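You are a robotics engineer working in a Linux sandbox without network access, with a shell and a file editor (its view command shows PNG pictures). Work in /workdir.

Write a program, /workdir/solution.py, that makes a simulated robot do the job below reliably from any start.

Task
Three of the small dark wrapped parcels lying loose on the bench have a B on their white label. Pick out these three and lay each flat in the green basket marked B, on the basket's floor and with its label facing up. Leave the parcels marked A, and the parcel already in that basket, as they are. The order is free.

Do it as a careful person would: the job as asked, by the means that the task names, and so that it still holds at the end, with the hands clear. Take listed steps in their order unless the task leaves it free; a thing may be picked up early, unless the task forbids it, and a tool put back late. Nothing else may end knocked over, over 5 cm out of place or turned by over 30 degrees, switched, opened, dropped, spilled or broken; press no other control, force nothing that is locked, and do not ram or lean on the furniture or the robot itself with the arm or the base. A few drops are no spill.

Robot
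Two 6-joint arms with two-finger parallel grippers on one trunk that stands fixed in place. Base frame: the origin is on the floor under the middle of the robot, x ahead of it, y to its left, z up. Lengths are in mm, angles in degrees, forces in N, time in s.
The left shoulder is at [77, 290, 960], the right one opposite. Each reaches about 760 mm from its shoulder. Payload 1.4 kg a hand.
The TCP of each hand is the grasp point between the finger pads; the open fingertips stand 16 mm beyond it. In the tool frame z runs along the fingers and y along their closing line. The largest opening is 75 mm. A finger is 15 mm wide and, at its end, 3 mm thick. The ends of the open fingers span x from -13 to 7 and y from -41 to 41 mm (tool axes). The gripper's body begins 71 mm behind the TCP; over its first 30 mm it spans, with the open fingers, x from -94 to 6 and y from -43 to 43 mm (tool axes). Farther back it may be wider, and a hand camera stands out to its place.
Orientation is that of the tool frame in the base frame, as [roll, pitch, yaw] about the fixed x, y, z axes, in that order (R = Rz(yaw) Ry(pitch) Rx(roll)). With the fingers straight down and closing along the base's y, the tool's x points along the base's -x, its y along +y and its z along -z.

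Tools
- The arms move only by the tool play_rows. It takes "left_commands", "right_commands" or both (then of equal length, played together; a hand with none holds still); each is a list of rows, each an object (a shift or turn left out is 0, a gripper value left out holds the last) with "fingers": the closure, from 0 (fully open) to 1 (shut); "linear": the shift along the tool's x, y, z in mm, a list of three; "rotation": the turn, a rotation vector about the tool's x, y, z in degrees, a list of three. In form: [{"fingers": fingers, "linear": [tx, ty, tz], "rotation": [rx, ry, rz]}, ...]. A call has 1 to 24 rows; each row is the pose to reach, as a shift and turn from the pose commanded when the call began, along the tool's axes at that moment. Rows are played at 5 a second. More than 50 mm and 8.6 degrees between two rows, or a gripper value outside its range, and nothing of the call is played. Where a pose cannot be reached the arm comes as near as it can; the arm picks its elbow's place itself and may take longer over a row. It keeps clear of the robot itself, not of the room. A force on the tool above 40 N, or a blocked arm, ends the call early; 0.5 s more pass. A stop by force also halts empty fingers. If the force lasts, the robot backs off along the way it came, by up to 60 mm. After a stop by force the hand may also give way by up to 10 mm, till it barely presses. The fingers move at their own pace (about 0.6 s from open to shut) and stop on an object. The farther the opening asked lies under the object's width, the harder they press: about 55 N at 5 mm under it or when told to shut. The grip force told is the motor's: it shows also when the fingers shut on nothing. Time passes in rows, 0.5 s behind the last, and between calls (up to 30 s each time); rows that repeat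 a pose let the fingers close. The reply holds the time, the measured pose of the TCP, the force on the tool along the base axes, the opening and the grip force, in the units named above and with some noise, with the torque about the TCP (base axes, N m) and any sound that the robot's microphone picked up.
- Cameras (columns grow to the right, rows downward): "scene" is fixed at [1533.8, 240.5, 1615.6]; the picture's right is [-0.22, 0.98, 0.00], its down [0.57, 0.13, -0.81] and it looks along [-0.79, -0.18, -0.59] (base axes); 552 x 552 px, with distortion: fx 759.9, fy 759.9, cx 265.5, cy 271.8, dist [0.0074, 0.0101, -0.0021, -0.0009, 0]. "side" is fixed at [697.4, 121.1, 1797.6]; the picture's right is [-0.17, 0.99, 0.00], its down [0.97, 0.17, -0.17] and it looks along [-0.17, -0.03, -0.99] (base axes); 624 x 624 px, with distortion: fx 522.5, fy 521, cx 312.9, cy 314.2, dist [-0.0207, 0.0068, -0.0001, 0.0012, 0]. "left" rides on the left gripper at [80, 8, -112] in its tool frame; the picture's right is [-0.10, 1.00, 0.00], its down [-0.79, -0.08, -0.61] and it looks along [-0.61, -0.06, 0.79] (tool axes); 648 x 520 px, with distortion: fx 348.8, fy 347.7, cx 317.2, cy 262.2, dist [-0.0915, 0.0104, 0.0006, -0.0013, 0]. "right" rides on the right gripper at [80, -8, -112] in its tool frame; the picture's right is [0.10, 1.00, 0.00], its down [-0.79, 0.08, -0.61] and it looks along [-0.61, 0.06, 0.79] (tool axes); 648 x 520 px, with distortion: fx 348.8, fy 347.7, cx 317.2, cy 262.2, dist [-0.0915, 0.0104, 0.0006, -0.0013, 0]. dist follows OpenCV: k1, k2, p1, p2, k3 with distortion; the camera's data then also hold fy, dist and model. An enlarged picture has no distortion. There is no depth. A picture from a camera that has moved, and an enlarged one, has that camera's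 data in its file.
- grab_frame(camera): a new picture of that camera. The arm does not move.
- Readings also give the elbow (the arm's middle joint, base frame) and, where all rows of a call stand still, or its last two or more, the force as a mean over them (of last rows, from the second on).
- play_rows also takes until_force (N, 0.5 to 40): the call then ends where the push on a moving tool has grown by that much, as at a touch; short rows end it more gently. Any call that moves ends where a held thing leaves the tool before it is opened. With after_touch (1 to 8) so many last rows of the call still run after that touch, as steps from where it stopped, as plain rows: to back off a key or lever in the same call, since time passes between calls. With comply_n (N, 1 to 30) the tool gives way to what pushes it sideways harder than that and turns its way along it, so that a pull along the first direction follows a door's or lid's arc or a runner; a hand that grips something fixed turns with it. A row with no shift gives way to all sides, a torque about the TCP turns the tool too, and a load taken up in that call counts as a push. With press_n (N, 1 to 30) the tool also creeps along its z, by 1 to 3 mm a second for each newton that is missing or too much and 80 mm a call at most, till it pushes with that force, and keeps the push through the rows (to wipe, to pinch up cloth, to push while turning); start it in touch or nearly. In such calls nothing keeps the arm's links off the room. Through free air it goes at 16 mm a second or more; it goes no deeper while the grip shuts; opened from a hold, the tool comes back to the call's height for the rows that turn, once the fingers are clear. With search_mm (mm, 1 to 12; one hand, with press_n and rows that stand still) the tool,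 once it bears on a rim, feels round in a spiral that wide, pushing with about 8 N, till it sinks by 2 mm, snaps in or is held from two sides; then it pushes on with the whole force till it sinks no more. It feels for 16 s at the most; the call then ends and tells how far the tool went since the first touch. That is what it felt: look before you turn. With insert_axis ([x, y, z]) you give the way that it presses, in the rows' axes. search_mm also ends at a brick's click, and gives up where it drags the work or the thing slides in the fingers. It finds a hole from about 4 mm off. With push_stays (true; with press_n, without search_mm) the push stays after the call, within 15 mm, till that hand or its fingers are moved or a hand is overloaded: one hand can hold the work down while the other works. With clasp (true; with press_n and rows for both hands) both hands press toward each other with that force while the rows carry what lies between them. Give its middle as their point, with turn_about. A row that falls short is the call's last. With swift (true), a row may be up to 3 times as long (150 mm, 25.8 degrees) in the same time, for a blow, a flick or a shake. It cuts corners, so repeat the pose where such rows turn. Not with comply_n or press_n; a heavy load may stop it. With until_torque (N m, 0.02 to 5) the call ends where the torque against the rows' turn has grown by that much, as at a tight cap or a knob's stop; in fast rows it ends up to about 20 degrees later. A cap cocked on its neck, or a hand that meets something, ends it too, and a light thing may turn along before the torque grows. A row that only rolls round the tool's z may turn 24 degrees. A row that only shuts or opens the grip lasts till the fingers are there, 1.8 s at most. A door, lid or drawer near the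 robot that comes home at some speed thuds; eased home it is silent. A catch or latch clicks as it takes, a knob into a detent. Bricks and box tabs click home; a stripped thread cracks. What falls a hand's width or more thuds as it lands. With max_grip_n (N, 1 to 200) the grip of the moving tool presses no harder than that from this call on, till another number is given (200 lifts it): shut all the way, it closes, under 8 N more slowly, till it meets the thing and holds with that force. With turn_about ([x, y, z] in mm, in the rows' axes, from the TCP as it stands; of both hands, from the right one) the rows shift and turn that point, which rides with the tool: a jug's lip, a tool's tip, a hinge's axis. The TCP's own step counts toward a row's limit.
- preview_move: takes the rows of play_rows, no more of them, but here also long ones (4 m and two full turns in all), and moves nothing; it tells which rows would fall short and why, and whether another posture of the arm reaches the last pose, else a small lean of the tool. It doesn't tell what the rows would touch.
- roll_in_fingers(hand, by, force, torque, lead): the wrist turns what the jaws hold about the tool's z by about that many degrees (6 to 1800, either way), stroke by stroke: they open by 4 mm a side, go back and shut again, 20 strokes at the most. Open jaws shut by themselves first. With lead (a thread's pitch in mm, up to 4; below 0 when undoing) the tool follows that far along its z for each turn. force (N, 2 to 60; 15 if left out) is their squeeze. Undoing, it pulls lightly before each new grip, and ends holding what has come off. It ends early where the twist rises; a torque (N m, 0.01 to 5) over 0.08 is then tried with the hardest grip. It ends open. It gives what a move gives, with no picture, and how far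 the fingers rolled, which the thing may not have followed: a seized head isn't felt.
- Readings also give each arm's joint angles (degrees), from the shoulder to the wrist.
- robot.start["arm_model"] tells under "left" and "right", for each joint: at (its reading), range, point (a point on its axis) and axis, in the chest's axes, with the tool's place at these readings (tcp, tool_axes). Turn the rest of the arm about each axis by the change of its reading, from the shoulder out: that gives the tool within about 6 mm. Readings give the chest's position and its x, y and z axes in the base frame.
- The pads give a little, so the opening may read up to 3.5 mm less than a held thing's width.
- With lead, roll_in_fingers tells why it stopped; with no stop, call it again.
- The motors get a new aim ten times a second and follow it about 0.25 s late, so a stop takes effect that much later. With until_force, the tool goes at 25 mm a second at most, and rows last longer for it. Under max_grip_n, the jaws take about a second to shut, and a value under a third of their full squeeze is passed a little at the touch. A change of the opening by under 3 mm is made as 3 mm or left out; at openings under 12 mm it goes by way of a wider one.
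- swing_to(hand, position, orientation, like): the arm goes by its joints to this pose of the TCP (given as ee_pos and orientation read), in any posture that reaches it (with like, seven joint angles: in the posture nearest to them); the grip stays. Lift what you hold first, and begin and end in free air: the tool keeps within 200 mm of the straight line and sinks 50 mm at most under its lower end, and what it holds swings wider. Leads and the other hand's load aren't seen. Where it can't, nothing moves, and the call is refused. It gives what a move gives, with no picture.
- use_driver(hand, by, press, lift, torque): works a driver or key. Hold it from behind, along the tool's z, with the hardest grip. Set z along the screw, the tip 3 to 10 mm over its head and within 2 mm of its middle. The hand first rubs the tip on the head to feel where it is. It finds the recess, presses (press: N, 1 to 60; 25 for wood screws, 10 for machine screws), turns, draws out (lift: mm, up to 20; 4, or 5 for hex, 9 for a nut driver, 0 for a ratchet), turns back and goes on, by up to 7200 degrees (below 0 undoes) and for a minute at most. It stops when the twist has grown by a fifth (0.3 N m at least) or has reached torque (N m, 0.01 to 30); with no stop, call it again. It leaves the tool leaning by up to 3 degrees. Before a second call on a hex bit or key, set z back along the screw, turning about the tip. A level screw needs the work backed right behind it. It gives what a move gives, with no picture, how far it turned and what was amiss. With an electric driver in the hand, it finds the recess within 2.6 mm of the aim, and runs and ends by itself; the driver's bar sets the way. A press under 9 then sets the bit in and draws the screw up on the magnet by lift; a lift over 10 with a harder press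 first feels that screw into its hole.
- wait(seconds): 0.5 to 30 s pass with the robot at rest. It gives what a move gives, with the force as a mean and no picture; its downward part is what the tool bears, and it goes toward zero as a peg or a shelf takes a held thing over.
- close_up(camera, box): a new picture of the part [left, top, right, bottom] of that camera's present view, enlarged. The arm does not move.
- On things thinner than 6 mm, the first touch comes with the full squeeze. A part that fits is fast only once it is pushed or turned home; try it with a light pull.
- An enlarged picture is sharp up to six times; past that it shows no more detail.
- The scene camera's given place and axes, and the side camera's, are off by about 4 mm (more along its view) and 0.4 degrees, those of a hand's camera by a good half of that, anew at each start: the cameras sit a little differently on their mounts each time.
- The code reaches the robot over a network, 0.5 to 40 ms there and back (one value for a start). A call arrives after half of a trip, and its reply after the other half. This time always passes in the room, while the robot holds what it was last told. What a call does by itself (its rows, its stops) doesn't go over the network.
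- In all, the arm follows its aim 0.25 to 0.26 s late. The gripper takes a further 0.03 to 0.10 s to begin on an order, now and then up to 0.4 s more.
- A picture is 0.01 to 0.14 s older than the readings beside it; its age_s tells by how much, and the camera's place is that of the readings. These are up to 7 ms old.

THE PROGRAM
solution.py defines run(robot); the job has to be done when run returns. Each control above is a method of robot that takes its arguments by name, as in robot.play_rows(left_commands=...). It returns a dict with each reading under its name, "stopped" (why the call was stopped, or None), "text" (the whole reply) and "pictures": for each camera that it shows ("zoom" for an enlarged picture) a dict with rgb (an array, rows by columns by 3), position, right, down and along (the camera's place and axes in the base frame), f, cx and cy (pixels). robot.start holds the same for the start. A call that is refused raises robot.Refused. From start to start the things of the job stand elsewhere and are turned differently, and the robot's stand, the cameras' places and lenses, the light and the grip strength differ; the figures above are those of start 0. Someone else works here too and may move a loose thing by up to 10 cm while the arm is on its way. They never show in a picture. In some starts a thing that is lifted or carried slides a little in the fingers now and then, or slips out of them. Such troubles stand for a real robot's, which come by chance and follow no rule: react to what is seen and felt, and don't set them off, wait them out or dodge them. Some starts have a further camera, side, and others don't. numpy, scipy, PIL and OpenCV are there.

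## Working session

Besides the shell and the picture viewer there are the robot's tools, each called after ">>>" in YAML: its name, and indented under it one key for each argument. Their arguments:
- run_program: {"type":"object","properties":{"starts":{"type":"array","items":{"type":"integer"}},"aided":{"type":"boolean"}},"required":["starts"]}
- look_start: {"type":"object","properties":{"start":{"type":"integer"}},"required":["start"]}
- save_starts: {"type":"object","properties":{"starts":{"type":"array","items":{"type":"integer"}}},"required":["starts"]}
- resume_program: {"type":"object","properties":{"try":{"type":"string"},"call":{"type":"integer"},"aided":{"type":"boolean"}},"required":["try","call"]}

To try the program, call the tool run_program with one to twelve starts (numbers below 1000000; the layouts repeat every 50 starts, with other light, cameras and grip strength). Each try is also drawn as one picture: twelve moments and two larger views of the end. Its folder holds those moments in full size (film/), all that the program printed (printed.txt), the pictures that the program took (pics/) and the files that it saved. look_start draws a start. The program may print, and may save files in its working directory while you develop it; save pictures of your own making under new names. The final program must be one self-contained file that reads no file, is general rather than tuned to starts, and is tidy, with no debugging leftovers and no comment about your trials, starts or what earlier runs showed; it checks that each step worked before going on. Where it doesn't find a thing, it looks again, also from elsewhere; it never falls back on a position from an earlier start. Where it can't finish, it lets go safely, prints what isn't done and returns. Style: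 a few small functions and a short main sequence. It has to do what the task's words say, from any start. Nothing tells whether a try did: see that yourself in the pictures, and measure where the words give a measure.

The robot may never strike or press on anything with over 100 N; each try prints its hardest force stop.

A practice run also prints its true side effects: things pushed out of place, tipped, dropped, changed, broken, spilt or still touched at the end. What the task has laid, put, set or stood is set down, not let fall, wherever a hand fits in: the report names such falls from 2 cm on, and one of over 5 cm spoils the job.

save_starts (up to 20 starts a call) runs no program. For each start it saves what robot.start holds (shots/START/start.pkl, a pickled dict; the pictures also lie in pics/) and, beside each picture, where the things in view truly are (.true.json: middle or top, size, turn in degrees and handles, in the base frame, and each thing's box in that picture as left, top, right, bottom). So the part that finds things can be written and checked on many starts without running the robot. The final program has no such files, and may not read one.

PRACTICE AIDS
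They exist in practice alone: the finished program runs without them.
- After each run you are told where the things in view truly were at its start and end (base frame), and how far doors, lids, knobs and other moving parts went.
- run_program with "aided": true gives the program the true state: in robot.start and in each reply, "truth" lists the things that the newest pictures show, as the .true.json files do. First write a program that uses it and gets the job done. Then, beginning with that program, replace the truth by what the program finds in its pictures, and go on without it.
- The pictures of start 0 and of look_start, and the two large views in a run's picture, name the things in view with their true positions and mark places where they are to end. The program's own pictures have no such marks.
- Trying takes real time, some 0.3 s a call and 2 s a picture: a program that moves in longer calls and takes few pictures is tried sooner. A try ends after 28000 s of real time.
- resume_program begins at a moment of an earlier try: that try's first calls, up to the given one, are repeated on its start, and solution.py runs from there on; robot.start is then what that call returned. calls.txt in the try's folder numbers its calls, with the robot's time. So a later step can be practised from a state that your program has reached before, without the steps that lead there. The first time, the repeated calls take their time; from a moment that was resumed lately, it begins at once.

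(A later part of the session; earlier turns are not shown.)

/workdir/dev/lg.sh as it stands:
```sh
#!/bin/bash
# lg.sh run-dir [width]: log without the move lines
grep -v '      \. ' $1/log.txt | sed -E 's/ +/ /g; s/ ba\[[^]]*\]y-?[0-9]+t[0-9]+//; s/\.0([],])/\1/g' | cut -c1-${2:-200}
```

>>> run_program:
  starts: [50,51,53,56,57,58,59,60]
  aided: true

```text
start 50: the program ran to its end; ended at 378 s after 223 calls; force stops 0; side effects: none; picture: runs/016_start50/film.png
truly, at the start (base frame, mm): 8 by 4 by 2 cm boxed parcel middle [511.0, 343.0, 762.0], turned 163.0 degrees; basket middle [640.0, -20.0, 800.0], turned -90.0 degrees; 9 by 6 by 3 cm bundled parcel middle [696.0, 297.0, 767.0], turned -115.0 degrees; 11 by 5 by 4 cm bundled parcel middle [480.0, -337.0, 771.0], turned 144.0 degrees; unsealed soft mailer middle [570.0, 568.0, 765.0], turned -90.0 degrees
truly, at the end (base frame, mm): 8 by 4 by 2 cm boxed parcel middle [555.0, -65.0, 765.0], turned 175.0 degrees; basket middle [641.0, -19.0, 800.0], turned -90.0 degrees; 9 by 6 by 3 cm bundled parcel middle [559.0, 37.0, 770.0], turned 173.0 degrees; 11 by 5 by 4 cm bundled parcel middle [630.0, -61.0, 775.0], turned -92.0 degrees; unsealed soft mailer middle [570.0, 568.0, 765.0], turned -90.0 degrees
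truly, parts that move: parcel counter add key slides from 0 (shut) to 2 (open) mm: -0 at the start, -0 to -0 on the way, -0 at the end; parcel counter clear key slides from 0 (shut) to 2 (open) mm: -0 at the start, -0 to -0 on the way, -0 at the end; label printer print key slides from 0 (shut) to 2 (open) mm: -0 at the start, -0 to -0 on the way, -0 at the end; label printer power key slides from 0 (shut) to 2 (open) mm: -0 at the start, -0 to -0 on the way, -0 at the end; label printer lid turns from 0 (shut) to 105 (open) degrees: -0 at the start, -0 to -0 on the way, -0 at the end; top pedestal drawer slides from 0 (shut) to 455 (open) mm: 0 at the start, 0 to 0 on the way, 0 at the end; parcel scale tare button slides from 0 (shut) to 2 (open) mm: -0 at the start, -0 to -0 on the way, -0 at the end
Trying again: the parcel slipped out.
Trying again: the fingers did not come to rest on the parcel.
Trying again: a parcel is not where it was.
All parcels marked B lie flat and label up in the basket.

start 51: the program ran to its end; ended at 480 s after 247 calls; force stops 0; side effects: inbound parcel tipped; inbound parcel was dropped, not set down; 11 by 5 by 4 cm bundled parcel was let fall 16 cm into its place; picture: runs/016_start51/film.png
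truly, at the start (base frame, mm): 8 by 4 by 2 cm boxed parcel middle [407.0, 265.0, 762.0], turned -14.0 degrees; basket middle [590.0, -20.0, 800.0], turned -90.0 degrees; 9 by 6 by 3 cm bundled parcel middle [539.0, 249.0, 767.0], turned -24.0 degrees; 11 by 5 by 4 cm bundled parcel middle [561.0, -227.0, 771.0], turned 53.0 degrees; 13 by 7 by 5 cm bundled parcel middle [675.0, 16.0, 778.0], turned -90.0 degrees
truly, at the end (base frame, mm): 8 by 4 by 2 cm boxed parcel middle [513.0, -1.0, 765.0], turned -1.0 degrees; basket middle [590.0, -21.0, 800.0], turned -90.0 degrees; 9 by 6 by 3 cm bundled parcel middle [515.0, -69.0, 770.0], turned 1.0 degrees; 11 by 5 by 4 cm bundled parcel middle [633.0, -74.0, 774.0], turned 133.0 degrees; unsealed soft mailer middle [520.0, 568.0, 765.0], turned -90.0 degrees
truly, parts that move: parcel counter add key slides from 0 (shut) to 2 (open) mm: -0 at the start, -0 to -0 on the way, -0 at the end; parcel counter clear key slides from 0 (shut) to 2 (open) mm: -0 at the start, -0 to -0 on the way, -0 at the end; label printer print key slides from 0 (shut) to 2 (open) mm: -0 at the start, -0 to -0 on the way, -0 at the end; label printer power key slides from 0 (shut) to 2 (open) mm: -0 at the start, -0 to -0 on the way, -0 at the end
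Trying again: the parcel slipped out.
Not done: 1 of the parcels marked B not seen flat and label up in the basket.

start 53: the program ran to its end; ended at 367 s after 215 calls; force stops 0; side effects: none; picture: runs/016_start53/film.png
truly, at the start (base frame, mm): 8 by 4 by 2 cm boxed parcel middle [498.0, 396.0, 762.0], turned 91.0 degrees; basket middle [640.0, 30.0, 800.0], turned -90.0 degrees; 9 by 6 by 3 cm bundled parcel middle [695.0, 233.0, 767.0], turned 84.0 degrees; 11 by 5 by 4 cm bundled parcel middle [537.0, -229.0, 771.0], turned -115.0 degrees
truly, at the end (base frame, mm): 8 by 4 by 2 cm boxed parcel middle [644.0, 84.0, 765.0], turned -86.0 degrees; basket middle [640.0, 30.0, 800.0], turned -90.0 degrees; 9 by 6 by 3 cm bundled parcel middle [558.0, 76.0, 770.0], turned -172.0 degrees; 11 by 5 by 4 cm bundled parcel middle [563.0, -12.0, 775.0], turned -172.0 degrees; unsealed soft mailer middle [570.0, 618.0, 765.0], turned -90.0 degrees
truly, parts that move: parcel counter add key slides from 0 (shut) to 2 (open) mm: -0 at the start, -0 to -0 on the way, -0 at the end; parcel counter clear key slides from 0 (shut) to 2 (open) mm: -0 at the start, -0 to -0 on the way, -0 at the end; label printer print key slides from 0 (shut) to 2 (open) mm: -0 at the start, -0 to -0 on the way, -0 at the end; top pedestal drawer slides from 0 (shut) to 455 (open) mm: 0 at the start, 0 to 0 on the way, 0 at the end; label printer power key slides from 0 (shut) to 2 (open) mm: -0 at the start, -0 to -0 on the way, -0 at the end; label printer lid turns from 0 (shut) to 105 (open) degrees: -0 at the start, -0 to -0 on the way, -0 at the end; parcel scale tare button slides from 0 (shut) to 2 (open) mm: -0 at the start, -0 to -0 on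 the way, -0 at the end
Trying again: the parcel is not under the hand.
Trying again: a parcel is not where it was.
Trying again: the parcel slipped out.
All parcels marked B lie flat and label up in the basket.

start 56: the program ran to its end; ended at 170 s after 110 calls; force stops 0; side effects: parcel was dropped, not set down; 8 by 4 by 2 cm boxed parcel was let fall 12 cm into its place; picture: runs/016_start56/film.png
truly, at the start (base frame, mm): 8 by 4 by 2 cm boxed parcel middle [378.0, 280.0, 762.0], turned 73.0 degrees; basket middle [540.0, 30.0, 800.0], turned -90.0 degrees; 9 by 6 by 3 cm bundled parcel middle [575.0, 377.0, 767.0], turned -150.0 degrees; 11 by 5 by 4 cm bundled parcel middle [445.0, -267.0, 771.0], turned 25.0 degrees; 13 by 7 by 5 cm bundled parcel middle [625.0, 66.0, 778.0], turned -90.0 degrees
truly, at the end (base frame, mm): 8 by 4 by 2 cm boxed parcel middle [517.0, 93.0, 765.0], turned -93.0 degrees; basket middle [540.0, 30.0, 800.0], turned -90.0 degrees; 9 by 6 by 3 cm bundled parcel middle [453.0, 76.0, 770.0], turned 88.0 degrees; 11 by 5 by 4 cm bundled parcel middle [464.0, -22.0, 775.0], turned -4.0 degrees; unsealed soft mailer middle [470.0, 618.0, 765.0], turned -90.0 degrees
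truly, parts that move: parcel counter add key slides from 0 (shut) to 2 (open) mm: -0 at the start, -0 to -0 on the way, -0 at the end; parcel counter clear key slides from 0 (shut) to 2 (open) mm: -0 at the start, -0 to -0 on the way, -0 at the end; label printer print key slides from 0 (shut) to 2 (open) mm: -0 at the start, -0 to -0 on the way, -0 at the end; label printer power key slides from 0 (shut) to 2 (open) mm: -0 at the start, -0 to -0 on the way, -0 at the end; label printer lid turns from 0 (shut) to 105 (open) degrees: -0 at the start, -0 to -0 on the way, -0 at the end; parcel scale tare button slides from 0 (shut) to 2 (open) mm: -0 at the start, -0 to -0 on the way, -0 at the end
Trying again: the parcel is not under the hand.
Trying again: a parcel is not where it was.
Trying again: the parcel slipped out.
All parcels marked B lie flat and label up in the basket.

start 57: the program ran to its end; ended at 325 s after 168 calls; force stops 0; side effects: parcel tipped; parcel was dropped, not set down; 8 by 4 by 2 cm boxed parcel was let fall 13 cm into its place; picture: runs/016_start57/film.png
truly, at the start (base frame, mm): 8 by 4 by 2 cm boxed parcel middle [509.0, 103.0, 762.0], turned -5.0 degrees; basket middle [640.0, -70.0, 800.0], turned -90.0 degrees; 9 by 6 by 3 cm bundled parcel middle [610.0, 132.0, 767.0], turned 58.0 degrees; 11 by 5 by 4 cm bundled parcel middle [461.0, -353.0, 771.0], turned -57.0 degrees; unsealed soft mailer middle [570.0, 518.0, 765.0], turned -90.0 degrees
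truly, at the end (base frame, mm): 8 by 4 by 2 cm boxed parcel middle [540.0, -19.0, 765.0], turned 3.0 degrees; basket middle [639.0, -71.0, 800.0], turned -90.0 degrees; 9 by 6 by 3 cm bundled parcel middle [616.0, -22.0, 770.0], turned -77.0 degrees; 11 by 5 by 4 cm bundled parcel middle [567.0, -123.0, 775.0], turned 10.0 degrees; unsealed soft mailer middle [570.0, 518.0, 765.0], turned -90.0 degrees
truly, parts that move: parcel counter add key slides from 0 (shut) to 2 (open) mm: -0 at the start, -0 to -0 on the way, -0 at the end; parcel counter clear key slides from 0 (shut) to 2 (open) mm: -0 at the start, -0 to -0 on the way, -0 at the end; label printer print key slides from 0 (shut) to 2 (open) mm: -0 at the start, -0 to -0 on the way, -0 at the end; label printer power key slides from 0 (shut) to 2 (open) mm: -0 at the start, -0 to -0 on the way, -0 at the end; label printer lid turns from 0 (shut) to 105 (open) degrees: -0 at the start, -0 to -0 on the way, -0 at the end; parcel scale tare button slides from 0 (shut) to 2 (open) mm: -0 at the start, -0 to -0 on the way, -0 at the end
Trying again: the parcel slipped out.
Not done: 1 of the parcels marked B not seen flat and label up in the basket.

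start 58: the program ran to its end; ended at 640 s after 333 calls; force stops 0; side effects: inbound parcel tipped; inbound parcel was dropped, not set down; 11 by 5 by 4 cm bundled parcel was let fall 13 cm into its place; picture: runs/016_start58/film.png
truly, at the start (base frame, mm): 8 by 4 by 2 cm boxed parcel middle [445.0, 236.0, 762.0], turned -3.0 degrees; basket middle [640.0, -70.0, 800.0], turned -90.0 degrees; 9 by 6 by 3 cm bundled parcel middle [585.0, 173.0, 767.0], turned -177.0 degrees; 11 by 5 by 4 cm bundled parcel middle [555.0, -409.0, 771.0], turned 121.0 degrees; unsealed soft mailer middle [570.0, 518.0, 765.0], turned -90.0 degrees
truly, at the end (base frame, mm): 8 by 4 by 2 cm boxed parcel middle [578.0, -115.0, 765.0], turned 0.0 degrees; basket middle [640.0, -70.0, 800.0], turned -90.0 degrees; 9 by 6 by 3 cm bundled parcel middle [565.0, -35.0, 770.0], turned 174.0 degrees; 11 by 5 by 4 cm bundled parcel middle [692.0, -145.0, 774.0], turned 167.0 degrees; unsealed soft mailer middle [570.0, 518.0, 765.0], turned -90.0 degrees
truly, parts that move: parcel counter add key slides from 0 (shut) to 2 (open) mm: -0 at the start, -0 to -0 on the way, -0 at the end; parcel counter clear key slides from 0 (shut) to 2 (open) mm: -0 at the start, -0 to -0 on the way, -0 at the end; label printer print key slides from 0 (shut) to 2 (open) mm: -0 at the start, -0 to -0 on the way, -0 at the end; label printer power key slides from 0 (shut) to 2 (open) mm: -0 at the start, -0 to -0 on the way, -0 at the end; parcel scale tare button slides from 0 (shut) to 2 (open) mm: -0 at the start, -0 to -0 on the way, -0 at the end
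Trying again: the parcel slipped out.
Not done: 1 of the parcels marked B not seen flat and label up in the basket.

start 59: the program ran to its end; ended at 1249 s after 605 calls; force stops 0; side effects: inbound parcel tipped; inbound parcel was dropped, not set down; 11 by 5 by 4 cm bundled parcel was let fall 14 cm into its place; picture: runs/016_start59/film.png
truly, at the start (base frame, mm): 8 by 4 by 2 cm boxed parcel middle [535.0, 309.0, 762.0], turned 107.0 degrees; basket middle [640.0, -20.0, 800.0], turned -90.0 degrees; 9 by 6 by 3 cm bundled parcel middle [695.0, 207.0, 767.0], turned -85.0 degrees; 11 by 5 by 4 cm bundled parcel middle [570.0, -357.0, 771.0], turned 87.0 degrees; unsealed soft mailer middle [570.0, 568.0, 765.0], turned -90.0 degrees
truly, at the end (base frame, mm): 8 by 4 by 2 cm boxed parcel middle [550.0, -71.0, 765.0], turned 176.0 degrees; basket middle [640.0, -20.0, 800.0], turned -90.0 degrees; 9 by 6 by 3 cm bundled parcel middle [695.0, 207.0, 767.0], turned -85.0 degrees; 11 by 5 by 4 cm bundled parcel middle [616.0, 24.0, 774.0], turned 76.0 degrees; unsealed soft mailer middle [570.0, 568.0, 765.0], turned -90.0 degrees
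truly, parts that move: parcel counter add key slides from 0 (shut) to 2 (open) mm: -0 at the start, -0 to -0 on the way, -0 at the end; parcel counter clear key slides from 0 (shut) to 2 (open) mm: -0 at the start, -0 to -0 on the way, -0 at the end; label printer print key slides from 0 (shut) to 2 (open) mm: -0 at the start, -0 to -0 on the way, -0 at the end; label printer power key slides from 0 (shut) to 2 (open) mm: -0 at the start, -0 to -0 on the way, -0 at the end; top pedestal drawer slides from 0 (shut) to 455 (open) mm: 0 at the start, 0 to 0 on the way, 0 at the end; label printer lid turns from 0 (shut) to 105 (open) degrees: -0 at the start, -0 to -0 on the way, -0 at the end
Trying again: the parcel slipped out.
Trying again: the parcel is not under the hand.
Trying again: a parcel is not where it was.
Trying again: a parcel is not where it was.
Trying again: a parcel is not where it was.
Trying again: a parcel is not where it was.
Trying again: a parcel is not where it was.
Trying again: a parcel is not where it was.
Trying again: a parcel is not where it was.
Trying again: a parcel is not where it was.
Trying again: a parcel is not where it was.
Not done: 3 of the parcels marked B not seen flat and label up in the basket.

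start 60: the program ran to its end; ended at 477 s after 254 calls; force stops 0; side effects: none; picture: runs/016_start60/film.png
truly, at the start (base frame, mm): 8 by 4 by 2 cm boxed parcel middle [489.0, 180.0, 762.0], turned 160.0 degrees; basket middle [640.0, -70.0, 800.0], turned -90.0 degrees; 9 by 6 by 3 cm bundled parcel middle [750.0, 173.0, 767.0], turned 127.0 degrees; 11 by 5 by 4 cm bundled parcel middle [619.0, -316.0, 771.0], turned -127.0 degrees; unsealed soft mailer middle [570.0, 518.0, 765.0], turned -90.0 degrees
truly, at the end (base frame, mm): 8 by 4 by 2 cm boxed parcel middle [551.0, -142.0, 765.0], turned -5.0 degrees; basket middle [638.0, -68.0, 800.0], turned -91.0 degrees; 9 by 6 by 3 cm bundled parcel middle [757.0, 175.0, 767.0], turned 117.0 degrees; 11 by 5 by 4 cm bundled parcel middle [635.0, -102.0, 775.0], turned -89.0 degrees; unsealed soft mailer middle [570.0, 518.0, 765.0], turned -90.0 degrees
truly, parts that move: parcel counter add key slides from 0 (shut) to 2 (open) mm: -0 at the start, -0 to -0 on the way, -0 at the end; parcel counter clear key slides from 0 (shut) to 2 (open) mm: -0 at the start, -0 to -0 on the way, -0 at the end; label printer print key slides from 0 (shut) to 2 (open) mm: -0 at the start, -0 to -0 on the way, -0 at the end; label printer power key slides from 0 (shut) to 2 (open) mm: -0 at the start, -0 to -0 on the way, -0 at the end; parcel scale tare button slides from 0 (shut) to 2 (open) mm: -0 at the start, -0 to -0 on the way, -0 at the end; label printer lid turns from 0 (shut) to 105 (open) degrees: -0 at the start, -0 to -0 on the way, -0 at the end
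Trying again: the parcel is not under the hand.
Trying again: a parcel is not where it was.
Trying again: the parcel slipped out.
Trying again: a parcel is not where it was.
Trying again: a parcel is not where it was.
Not done: 1 of the parcels marked B not seen flat and label up in the basket.
```

```bash
cd /workdir && for s in 51 56 57 58; do echo "== $s"; dev/lg.sh runs/016_start$s 250 | awk '/DROP/{f=1} f' | grep -v -E ' look | note $|handle_next|plan_lift|check_hold|locate' | sed -E 's/ others \[.*\| /| /; s/ others .*//' | head -16; done
```

```text
== 51
 35 56 DROP 1 0.15 [-38.1 -69.2 933.8] 8 [407, 265, 762]y-14t0 9 [539, 249, 767]y-24t0 11[633, -74, 774]y133t169 8 [842, -234, 761]y-56t0 11[738, -375, 779]y-143t18 11[782, -414, 763]y-133t0
 35 56 !! place the parcel slipped out 8 [407, 265, 762]y-14t0 9 [539, 249, 767]y-24t0 11[633, -74, 774]y133t169 8 [842, -234, 761]y-56t0 11[738, -375, 779]y-143t18 11[782, -414, 763]y-133t0
 41 62 note <loose 86 [545.4 253.2 783.3] y156 t0 m1.5> <loose 78 [416.1 270.9 773.3] y165 t0 m1.7> 
 45 62 note <loose 86 [544.7 255.6 783.4] y156 t0 m0.7> <loose 78 [416.2 273. 772.7] y165 t0 m3.0> 
 60 102 note <loose 86 [541.2 256.7 785. ] y156 t0 m1.2> 
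 69 118 survey B[596.6 -14.6] <resident 131 [675.4 13.8 799.7] y89 t0> <loose 78 [416.2 273. 772.7] y165 t0 m3.0> <loose 86 [541.2 256.7 785. ] y156 t0 m1.2>
 71 121 find_body NONE 
 73 123 find_body NONE 
 75 126 find_body NONE 
 78 136 find_body NONE 
 81 146 find_body NONE 
 84 156 find_body NONE 
 87 166 find_body NONE 
 89 169 find_body NONE 
 91 172 find_body NONE 
 94 179 note <loose 86 [542.4 256.8 785.5] y156 t0 m1.3> 
== 56
 100 153 DROP 3 0 [-28.7 63.4 920.9] 8 [517, 93, 765]y-93t0 9 [453, 76, 770]y88t0 11[464, -22, 775]y-4t0 8 [792, -184, 761]y-56t0
 100 153 !! place the parcel slipped out 8 [517, 93, 765]y-93t0 9 [453, 76, 770]y88t0 11[464, -22, 775]y-4t0 8 [792, -184, 761]y-56t0
 104 158 note <settled 86 [457.6 79.5 786.5] y88 t0 m0.5> <settled 109 [468.3 -18.3 793.8] y176 t0 m0.8> <loose 86 [525.3 96.7 784.1] y87 t0 m2.8> 
 107 164 note <settled 86 [457.3 78.4 786.6] y87 t0 m0.9> <settled 109 [468.3 -19.7 794.9] y-5 t0 m0.4> <loose 86 [523.2 91.2 777.9] y84 t0 m3.7> 
 107 164 survey B[544. 32.7] <resident 131 [623.1 62.3 800.6] y88 t0> <settled 86 [457.3 78.4 786.6] y87 t0 m0.9> <settled 109 [468.3 -19.7 794.9] y-5 t0 m0.4> <loose 86 [523.2 91.2 777.9] y84 t0 m3.7>
 109 166 note <settled 86 [457.5 78.3 786.4] y87 t0 m1.1> <settled 109 [468.2 -19.9 794.6] y-5 t0 m1.2> <loose 86 [522.6 91.4 778.6] y84 t0 m3.5> 
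 109 166 survey B[544. 32.7] <resident 131 [623.1 62.3 800.6] y88 t0> <settled 86 [457.5 78.3 786.4] y87 t0 m1.1> <settled 109 [468.2 -19.9 794.6] y-5 t0 m1.2> <settled 86 [522.6 91.4 778.6] y84 t0 m3.5>
== 57
 110 197 DROP 3 0.45 [-110.3 107.2 922.8] 8 [540, -19, 765]y3t180 9 [616, -22, 770]y-77t0 11[567, -123, 775]y10t0
 110 197 !! place the parcel slipped out 8 [540, -19, 765]y3t180 9 [616, -22, 770]y-77t0 11[567, -123, 775]y10t0
 114 203 note <loose 109 [ 563.5 -120.2 793.6] y-170 t0 m1.1> <settled 86 [613. -18.8 786.2] y103 t0 m0.2> 
 115 203 note <loose 109 [ 563.7 -119.9 794. ] y-170 t0 m0.9> 
 118 203 note <loose 109 [ 563.5 -120. 792.7] y-171 t0 m1.3> <settled 86 [612.2 -18.5 785.8] y-77 t0 m0.2> 
 123 211 note <settled 109 [ 564.7 -120.6 794.8] y9 t0 m0.6> <settled 86 [611.5 -17.8 789.3] y103 t0 m1.8> 
 126 221 note <settled 86 [611.2 -19. 789.6] y103 t0 m1.8> <settled 109 [ 565.4 -118.9 793.9] y-169 t0 m3.6> 
 129 230 note <settled 109 [ 563.5 -120.6 794.6] y10 t0 m0.7> <settled 86 [609.5 -18.4 788.2] y104 t0 m1.7> 
 132 239 note <settled 86 [610. -18.9 788.6] y103 t0 m1.1> <settled 109 [ 563.6 -118.9 793.8] y-170 t0 m0.8> 
 135 246 note <settled 109 [ 563.1 -121.3 794.1] y9 t0 m0.9> <settled 86 [613.4 -21.4 784.6] y103 t0 m1.7> 
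 138 251 note <settled 86 [605.4 -23.7 791.5] y104 t0 m2.0> <settled 109 [ 563.6 -119.3 793.8] y11 t0 m0.7> 
 144 264 survey B[635.8 -67.1] <resident 131 [716.1 -37.1 800.1] y89 t0> <settled 86 [605.4 -23.7 791.5] y104 t0 m2.0> <settled 109 [ 563.6 -119.3 793.8] y11 t0 m0.7>| 8 [540, -19, 765]y3t1
 147 272 find_body NONE 
 149 274 find_body NONE 
 151 276 find_body NONE 
 153 278 find_body NONE 
== 58
 35 53 DROP 1 0 [-31.9 -60.4 929. ] 8 [445, 236, 762]y-3t0 9 [585, 173, 767]y-177t0 11[692, -145, 774]y167t169 8 [892, -284, 761]y-56t0 11[788, -425, 779]y-143t18 11[832, -464, 763]y-133t0
 35 53 !! place the parcel slipped out 8 [445, 236, 762]y-3t0 9 [585, 173, 767]y-177t0 11[692, -145, 774]y167t169 8 [892, -284, 761]y-56t0 11[788, -425, 779]y-143t18 11[832, -464, 763]y-133t0
 41 59 note <loose 86 [578.4 168.8 782.1] y-177 t0 m0.2> <loose 109 [457.5 232.1 793.4] y175 t10 m3.5> 
 45 59 note <loose 86 [574.5 167.2 783.3] y3 t0 m1.2> <loose 109 [437.4 227.8 787. ] y-14 t31 m6.4> 
 51 77 note <loose 86 [575.1 168.2 785.7] y-177 t0 m1.2> 
 60 101 note <loose 86 [573.3 169.8 783.1] y3 t0 m0.9> <loose 109 [429.6 237.3 789. ] y-4 t16 m4.5> 
 69 118 survey B[629.5 -74.8] <resident 131 [710. -45.5 800.6] y88 t0> <loose 86 [573.3 169.8 783.1] y3 t0 m0.9> <loose 109 [429.6 237.3 789. ] y-4 t16 m4.5>| 8 [445, 236, 762]y-3t0 9 [585,
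 71 121 find_body NONE 
 73 123 find_body NONE 
 75 125 find_body NONE 
 78 135 find_body NONE 
 81 146 find_body NONE 
 84 156 find_body NONE 
 87 166 find_body NONE 
 89 169 find_body NONE 
 91 171 find_body NONE 
```

```bash
cd /workdir && for s in 59 60; do echo "== $s"; dev/lg.sh runs/016_start$s 250 | awk '/DROP/{f=1} f' | grep -v -E ' look | note $|plan_lift|check_hold' | sed -E 's/ others \[.*\| /| /; s/ others .*//' | head -26; done
```

```text
== 59
 35 66 DROP 1 0.15 [-55.5 -85.4 927.8] 8 [535, 309, 762]y107t0 9 [695, 207, 767]y-85t0 11[616, 24, 774]y76t169 11[788, -375, 779]y-143t18 8 [892, -234, 761]y-56t0 11[832, -414, 763]y-133t0
 35 66 !! place the parcel slipped out 8 [535, 309, 762]y107t0 9 [695, 207, 767]y-85t0 11[616, 24, 774]y76t169 11[788, -375, 779]y-143t18 8 [892, -234, 761]y-56t0 11[832, -414, 763]y-133t0
 35 66 !! handle_next the parcel slipped out 8 [535, 309, 762]y107t0 9 [695, 207, 767]y-85t0 11[616, 24, 774]y76t169 11[788, -375, 779]y-143t18 8 [892, -234, 761]y-56t0 11[832, -414, 763]y-133t0
 41 72 note <loose 86 [690. 204.7 781.4] y94 t0 m0.9> <loose 78 [523.1 310.8 769.3] y106 t0 m2.6> 
 43 72 note <loose 86 [689.4 204.6 789.4] y96 t12 m8.1> 
 45 72 note <loose 78 [525.3 310.1 772. ] y107 t0 m2.6> <loose 86 [689.3 204.6 789. ] y96 t11 m7.6> 
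 60 115 note <loose 78 [522.1 310.5 776.2] y105 t0 m2.4> 
 69 134 survey B[634.4 -21.5] <resident 131 [714.5 7.9 800.9] y90 t0> <loose 86 [689.3 204.6 789. ] y96 t11 m7.6> <loose 78 [522.1 310.5 776.2] y105 t0 m2.4>| 8 [53
 71 136 find_body NONE 
 73 138 find_body NONE 
 75 140 find_body NONE 
 78 151 find_body NONE 
 81 162 find_body NONE 
 84 173 find_body NONE 
 87 183 find_body NONE 
 89 186 find_body NONE 
 91 189 find_body NONE 
 94 196 note <loose 78 [524. 311.1 775.5] y105 t0 m2.6> 
 94 196 plan_layout cost 1.7 grasp 0.3 [522.1 318.4 774.4] [-75. 25. 0.] open 70.0 slot [-83.3 -42.6 -8.8 32.6 -4.1] 
 100 207 locate NONE 
 100 207 !! pick the parcel is not under the hand 8 [601, 341, 762]y107t0 9 [695, 207, 767]y-85t0 11[616, 24, 774]y76t169
 100 207 !! handle_next the parcel is not under the hand 8 [601, 341, 762]y107t0 9 [695, 207, 767]y-85t0 11[616, 24, 774]y76t169
 107 214 note <loose 86 [690. 204.7 781.4] y94 t0 m0.9> <loose 78 [591.6 341.8 770.9] y109 t0 m5.4> 
 109 218 note <loose 78 [590.4 343.6 776. ] y105 t0 m2.8> 
 109 218 survey B[634.4 -21.5] <resident 131 [714.5 7.9 800.9] y90 t0> <loose 78 [524. 311.1 775.5] y105 t0 m2.6> <loose 86 [690. 204.7 781.4] y94 t0 m0.9> <loose 78 [590.4 343.6 776. ] y105 t0 m2.8>
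 111 220 note <loose 78 [589.6 342.3 776.2] y105 t0 m2.5> 
== 60
 52 85 DROP 1 0.45 [-120.5 144.9 919.9] 8 [543, 214, 762]y-63t180 9 [750, 173, 767]y127t0 11[713, -307, 771]y-126t0
 52 85 !! place the parcel slipped out 8 [543, 214, 762]y-63t180 9 [750, 173, 767]y127t0 11[713, -307, 771]y-126t0
 52 85 !! handle_next the parcel slipped out 8 [543, 214, 762]y-63t180 9 [750, 173, 767]y127t0 11[713, -307, 771]y-126t0
 56 91 note <loose 86 [747.2 171. 785.3] y128 t0 m2.3> 
 57 91 note <loose 109 [ 712. -308.7 789.3] y54 t0 m1.2> 
 58 91 note <loose 86 [746. 170.3 782.8] y127 t0 m0.6> 
 61 91 note <loose 109 [ 710.8 -311.4 787.6] y-126 t0 m2.1> 
 62 91 note <loose 86 [745.7 168.8 781.9] y-53 t0 m0.5> 
 65 100 note <loose 109 [ 708.4 -309.4 796.2] y59 t0 m3.7> 
 71 119 note <loose 109 [ 712.6 -313. 792.4] y55 t0 m0.6> 
 77 135 note <loose 86 [741.1 171.4 783.1] y127 t0 m0.9> 
 80 140 note <loose 109 [ 711.7 -308.7 790.4] y56 t0 m1.0> 
 83 146 note <loose 86 [744.9 172.2 782.9] y128 t0 m2.9> 
 86 154 note <loose 109 [ 715.6 -309.9 789.8] y56 t0 m1.5> 
 86 154 survey B[636.7 -73.5] <resident 131 [716.2 -43. 799.9] y89 t0> <loose 86 [744.9 172.2 782.9] y128 t0 m2.9> <loose 109 [ 715.6 -309.9 789.8] y56 t0 m1.5>
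 89 162 find_body NONE 
 91 163 find_body NONE 
 93 166 find_body NONE 
 95 168 find_body NONE 
 99 180 find_body NONE 
 102 190 find_body NONE 
 105 201 find_body NONE 
 108 209 find_body <tumbled 78 [534. 212.7 773. ] y-63 t0> 
 110 211 find_body <tumbled 78 [533.5 213.6 773. ] y-61 t0> 
 120 227 pick 8 [575, 216, 900]y-63t178 9 [750, 173, 767]y127t0 11[713, -307, 771]y-126t0 [21s]
 120 227 plan_spot [-29.9 249.8 101.8 -65. 0. ] 
```

```bash
cd /workdir && dev/lg.sh runs/016_start59 250 | awk '$1>=109' | grep -v -E ' look | note $|plan_lift|check_hold|find_body NONE' | sed -E 's/ others \[.*\| /| /; s/ others .*//; s/<resident[^>]*>//' | cut -c1-190 | head -34; echo; dev/lg.sh runs/016_start60 250 | awk '$1>=120' | grep -v -E ' look | note $|plan_lift|check_hold|find_body NONE' | sed -E 's/ others \[.*\| /| /; s/ others .*//; s/<resident[^>]*>//' | cut -c1-190 | tail -28
```

```text
 109 218 note <loose 78 [590.4 343.6 776. ] y105 t0 m2.8> 
 109 218 survey B[634.4 -21.5]  <loose 78 [524. 311.1 775.5] y105 t0 m2.6> <loose 86 [690. 204.7 781.4] y94 t0 m0.9> <loose 78 [590.4 343.6 776. ] y105 t0 m2.8>
 111 220 note <loose 78 [589.6 342.3 776.2] y105 t0 m2.5> 
 113 221 note <loose 78 [587.6 342.6 776. ] y105 t0 m2.2> 
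 113 221 !! handle_next a parcel is not where it was 8 [601, 341, 762]y107t0 9 [695, 207, 767]y-85t0 11[616, 24, 774]y76t169
 118 224 note <loose 86 [689.7 205. 781. ] y94 t0 m1.0> <loose 78 [591.6 342. 770.7] y109 t0 m5.1> 
 120 224 note <loose 86 [689.4 204.6 789.4] y96 t11 m8.1> 
 122 224 note <loose 78 [591.3 342.4 772.6] y106 t0 m2.6> <loose 86 [689.3 204.6 789.1] y96 t12 m7.9> 
 142 276 note <loose 86 [686.2 207.7 786.7] y94 t0 m2.5> 
 145 284 survey B[634.4 -21.5]  <loose 78 [591.3 342.4 772.6] y106 t0 m2.6> <loose 86 [686.2 207.7 786.7] y94 t0 m2.5>
 170 346 note <loose 78 [588.8 344.1 776.7] y105 t0 m2.9> 
 170 346 plan_layout cost 1.7 grasp 0.6 [586.7 351.3 775.5] [-75.1 25. 5. ] open 70.0 slot [-88.6 -52.7 -1.9 27.2 -17.2] 
 176 357 locate <loose 78 [586.6 344.9 775. ] y107 t1> 
 183 368 pick 8 [581, 339, 898]y107t10 9 [695, 207, 767]y-85t0 11[616, 24, 774]y76t169 [26s]
 185 371 locate <loose 78 [551.4 -25.3 925.1] y-2 t24> 
 192 381 place [530.8 -68.1 782.2] <released 78 [545.8 -74.3 777. ] y-1 t0> 8 [550, -71, 765]y176t0 9 [695, 207, 767]y-85t0 11[616, 24, 774]y76t169 8 [892, -234, 761]y-56t0 11[788, -375, 779
 192 381 handle_next [61s]
 197 390 note <settled 78 [539.9 -75.7 776.7] y-4 t0 m1.7> 
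 198 390 note <settled 78 [539.7 -75.7 776.4] y-4 t0 m1.6> 
 199 390 note <loose 86 [689.9 204.8 781.3] y94 t0 m1.0> 
 201 390 note <loose 86 [689.4 204.6 789.4] y96 t11 m7.9> <loose 78 [540.7 -74.5 778.2] y179 t15 m6.5> 
 203 390 note <loose 86 [689.3 204.6 789. ] y96 t11 m7.8> 
 205 397 note <loose 78 [538.7 -73.4 782.2] y-5 t0 m3.5> 
 226 450 survey B[634.4 -21.5]  <loose 86 [689.3 204.6 789. ] y96 t11 m7.8> <loose 78 [538.7 -73.4 782.2] y-5 t0 m3.5>
 228 453 find_body <tumbled 78 [622.6 35.2 773. ] y69 t0> 
 246 504 find_body <tumbled 78 [621.8 33. 773. ] y65 t0> 
 254 514 !! handle_next a parcel is not where it was 8 [550, -71, 765]y176t0 9 [695, 207, 767]y-85t0 11[616, 24, 774]y76t169
 257 518 note <loose 78 [539.8 -75.6 776.5] y-4 t0 m1.7> 
 258 518 note <loose 78 [539.7 -75.7 776.5] y-4 t0 m1.5> 
 259 518 note <loose 86 [689.8 204.9 781.2] y94 t0 m1.5> 
 261 518 note <loose 78 [540.7 -74.5 778.3] y179 t16 m6.6> <loose 86 [689.4 204.6 789.4] y96 t11 m7.9> 
 263 518 note <loose 86 [689.3 204.6 789.2] y96 t12 m8.0> 
 283 572 note <loose 86 [686.8 207.3 786.9] y95 t0 m4.2> 
 290 583 !! survey a parcel is not where it was 8 [550, -71, 765]y176t0 9 [695, 207, 767]y-85t0 11[616, 24, 774]y76t169

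 188 344 note <loose 109 [ 711.2 -321.1 791. ] y55 t0 m1.5> 
 188 344 plan_slide [ 714. -323.2 804.4] -> [ 561.9 -324.4 804.4] [-97.3 5.7 35. ] [3s]
 194 367 slide 8 [551, -142, 765]y-5t0 9 [750, 173, 767]y127t0 11[727, -325, 771]y-130t0 11[788, -425, 779]y-143t18 11[832, -464, 763]y-133t0 8 [892, -284, 761]y-56t0 [28s]
 194 367 handle_next [31s]
 194 367 survey B[636.7 -73.5]  <settled 78 [ 554.6 -144.8 775.4] y175 t0 m1.4> <loose 86 [747.2 171. 785.3] y128 t0 m2.5> <loose 109 [ 559. -322.3 791. ] y55 t0 m1.5>
 199 375 note <loose 109 [ 729.9 -329.8 791. ] y52 t0 m1.3> 
 201 377 note <loose 109 [ 727.8 -328.7 792.7] y52 t0 m0.6> 
 201 377 !! handle_next a parcel is not where it was 8 [551, -142, 765]y-5t0 9 [750, 173, 767]y127t0 11[727, -325, 771]y-130t0 11[788, -425, 779]y-143t18
 203 379 note <loose 109 [ 732.7 -328.6 789.6] y52 t0 m1.7> 
 203 379 survey B[636.7 -73.5]  <settled 78 [ 554.6 -144.8 775.4] y175 t0 m1.4> <loose 86 [747.2 171. 785.3] y128 t0 m2.5> <loose 109 [ 732.7 -328.6 789.6] y52 t0 m1.7>
 205 381 note <loose 109 [ 730. -329.2 790.5] y51 t0 m2.1> 
 205 381 plan_slide [ 733.3 -329.9 804.4] -> [ 573.3 -317.8 804.4] [-0.7 51. -0.6] [3s]
 212 402 slide 8 [551, -142, 765]y-5t0 9 [750, 173, 767]y127t0 11[556, -309, 771]y-130t0 11[788, -425, 779]y-143t18 11[832, -464, 763]y-133t0 8 [892, -284, 761]y-56t0 [28s]
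 212 402 handle_next [30s]
 212 402 survey B[636.7 -73.5]  <settled 78 [ 554.6 -144.8 775.4] y175 t0 m1.4> <loose 86 [747.2 171. 785.3] y128 t0 m2.5> <loose 109 [ 570. -317.1 790.5] y51 t0 m2.1>
 217 408 note <loose 109 [ 558.8 -315.7 788.6] y51 t0 m0.8> 
 217 408 plan_layout cost 3.6 grasp 1.0 [ 554. -321.7 773.5] [51.4 30. 0. ] open 75.0 slot [ -3. -31.5 91. 29.1 -15.9] 
 222 417 locate <loose 109 [ 559.7 -319.5 789.4] y51 t1> 
 227 426 pick 8 [551, -142, 765]y-5t0 9 [750, 173, 767]y127t0 11[552, -308, 898]y-130t3 11[788, -425, 779]y-143t18 11[832, -464, 763]y-133t0 8 [892, -284, 761]y-56t0 [21s]
 231 429 locate NONE 
 237 438 place [ 636.8 -112.7 782.2] <released 109 [ 633.9 -104.9 796. ] y91 t0> 8 [551, -142, 765]y-5t0 9 [750, 173, 767]y127t0 11[637, -101, 775]y-88t0 8 [892, -284, 761]y-56t0 11[788, -42
 237 438 handle_next [53s]
 242 446 note <settled 109 [ 632.6 -104.6 792.8] y90 t0 m2.1> <settled 78 [ 552.2 -142.4 775.5] y175 t0 m2.2> <loose 86 [746.9 170.8 784.8] y128 t0 m2.0> 
 242 446 survey B[636.7 -73.5]  <settled 109 [ 632.6 -104.6 792.8] y90 t0 m2.1> <settled 78 [ 552.2 -142.4 775.5] y175 t0 m2.2> <loose 86 [746.9 170.8 784.8] y128 t0 m2.0>
 244 451 note <loose 86 [746.6 171.6 783.9] y127 t0 m2.4> 
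 244 451 plan_slide [744.6 168.8 796.4] -> [584.6 241. 796.4] [-30. 55. 19.2] 
 251 471 slide 8 [551, -142, 765]y-5t0 9 [757, 175, 767]y117t0 11[635, -102, 775]y-89t0 [23s]
 251 471 handle_next [29s]
```

```bash
cd /workdir
dev/lg.sh runs/016_start59 200 | awk '$1>=246 && $1<=300' | cut -c1-150 | head -50; sed -n '250,256p;285,291p' runs/016_start59/calls.txt | cut -c1-100
```

```text
 246 504 look right d[ 0.8 -0.7 1.1] err[-0.9 0.2 0.4 2.3 -0.9 -2. 2.3 1.2 2.2] agree (182, 190) 
 246 504 find_body <tumbled 78 [621.8 33. 773. ] y65 t0> 
 248 506 look right d[-0.3 -0. -1.3] err[-0.9 0.3 0.5 2.5 -0.8 -2. 2.7 1.8 2.9] agree (124, 163) 
 248 506 find_body NONE 
 250 510 look right d[ 1. -0.5 3.1] err[-1.1 0.2 0.2 2.3 -1.3 -2. 1.6 1.1 4. ] agree (101, 101) 
 250 510 find_body NONE 
 252 513 look right d[-1.4 -1.2 -3. ] err[-1.1 0.4 0.5 2.4 -1.3 -2. 1.6 0.7 3.6] agree (142, 154) 
 252 513 note 
 254 514 look right d[ 1.3 -0.3 0.7] err[-1.2 0.3 0.3 2.4 -1.3 -2. 1.9 0.6 3.6] agree (65, 73) 
 254 514 note 
 254 514 !! handle_next a parcel is not where it was 8 [550, -71, 765]y176t0 9 [695, 207, 767]y-85t0 11[616, 24, 774]y76t169
 257 518 note <loose 78 [539.8 -75.6 776.5] y-4 t0 m1.7> 
 258 518 note <loose 78 [539.7 -75.7 776.5] y-4 t0 m1.5> 
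 259 518 note <loose 86 [689.8 204.9 781.2] y94 t0 m1.5> 
 261 518 note <loose 78 [540.7 -74.5 778.3] y179 t16 m6.6> <loose 86 [689.4 204.6 789.4] y96 t11 m7.9> 
 262 518 note 
 263 518 note <loose 86 [689.3 204.6 789.2] y96 t12 m8.0> 
 265 526 look left d[0.3 0. 1.5] err[ 0.2 -0.3 -0.5 1.2 -1.2 -1.3 -10. -3.5 -2.1] agree (163, 180) 
 265 526 note 
 268 535 look right d[-0.3 1.9 -0.2] err[-1. 0.3 0.4 2.2 -1.1 -2. 1.6 0.8 3.1] agree (161, 178) 
 268 535 note 
 271 544 look left d[-1.2 0.5 -0.4] err[ 0.2 -0.3 -0.2 1.2 -1.3 -1.4 -10.4 -3.3 -1.6] agree (186, 194) 
 271 544 note 
 274 553 look right d[-2.2 -1.7 -1.6] err[-1. 0.3 0.8 2.3 -1.1 -2. 1.2 0.2 3.4] agree (177, 186) 
 274 553 note 
 277 560 look left d[ 1.4 -0.3 2.8] err[ 0.2 -0.5 -0.5 1. -1. -1.4 -10.9 -3. -1. ] agree (81, 87) 
 277 560 note 
 280 566 look right d[ 1.8 -1.8 3.3] err[-1.2 0.3 0.3 2. -1.4 -2. -0. -1.3 4.6] agree (105, 110) 
 280 566 note 
 283 572 look left d[-1. -0.7 -1.9] err[ 0.2 -0.3 -0.6 1.2 -0.9 -1.4 -11.4 -2.7 -1.4] agree (89, 99) 
 283 572 note <loose 86 [686.8 207.3 786.9] y95 t0 m4.2> 
 286 579 look right d[-0.6 1.8 -0.4] err[-1. 0.3 0.3 2.2 -1.6 -1.8 -0. -1.5 4.2] agree (88, 96) 
 286 579 note 
 288 582 look right d[ 2.4 0.4 -3.1] err[-1.1 0.5 0.3 2.2 -1.4 -1.8 2.2 -0.5 2.5] agree (142, 152) 
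 288 582 note 
 290 583 look right d[ 0.4 -0.1 0.8] err[-1.1 0.5 0.2 2.2 -1.4 -1.8 2.2 -0.7 2.8] agree (65, 74) 
 290 583 note 
 290 583 !! survey a parcel is not where it was 8 [550, -71, 765]y176t0 9 [695, 207, 767]y-85t0 11[616, 24, 774]y76t169
 293 587 note <loose 78 [539.9 -75.7 776.6] y-4 t0 m1.8> 
 294 587 note <loose 78 [539.8 -75.7 776.5] y-4 t0 m1.6> 
 295 587 note <loose 86 [689.7 204.9 781.1] y94 t0 m1.5> 
 297 587 note <loose 86 [689.4 204.6 789.4] y96 t12 m8.1> <loose 78 [540.7 -74.4 778.4] y179 t16 m6.6> 
 298 587 note 
 299 587 note <loose 86 [689.3 204.6 789. ] y96 t11 m7.8> 
250 510.1 s grab_frame
251 513.1 s play_rows
252 513.1 s grab_frame
253 514.5 s play_rows
254 514.6 s grab_frame
255 518.5 s play_rows
256 518.5 s grab_frame
285 579.2 s play_rows
286 579.2 s grab_frame
287 581.9 s play_rows
288 581.9 s grab_frame
289 583.4 s play_rows
290 583.4 s grab_frame
291 587.4 s play_rows
```

```bash
cd /workdir/dev && OMP_NUM_THREADS=1 python pv.py 3 full 016_start59:252 016_start59:254 016_start59:261 016_start59:265 016_start59:271 016_start59:283
```

```text
(no output)
```

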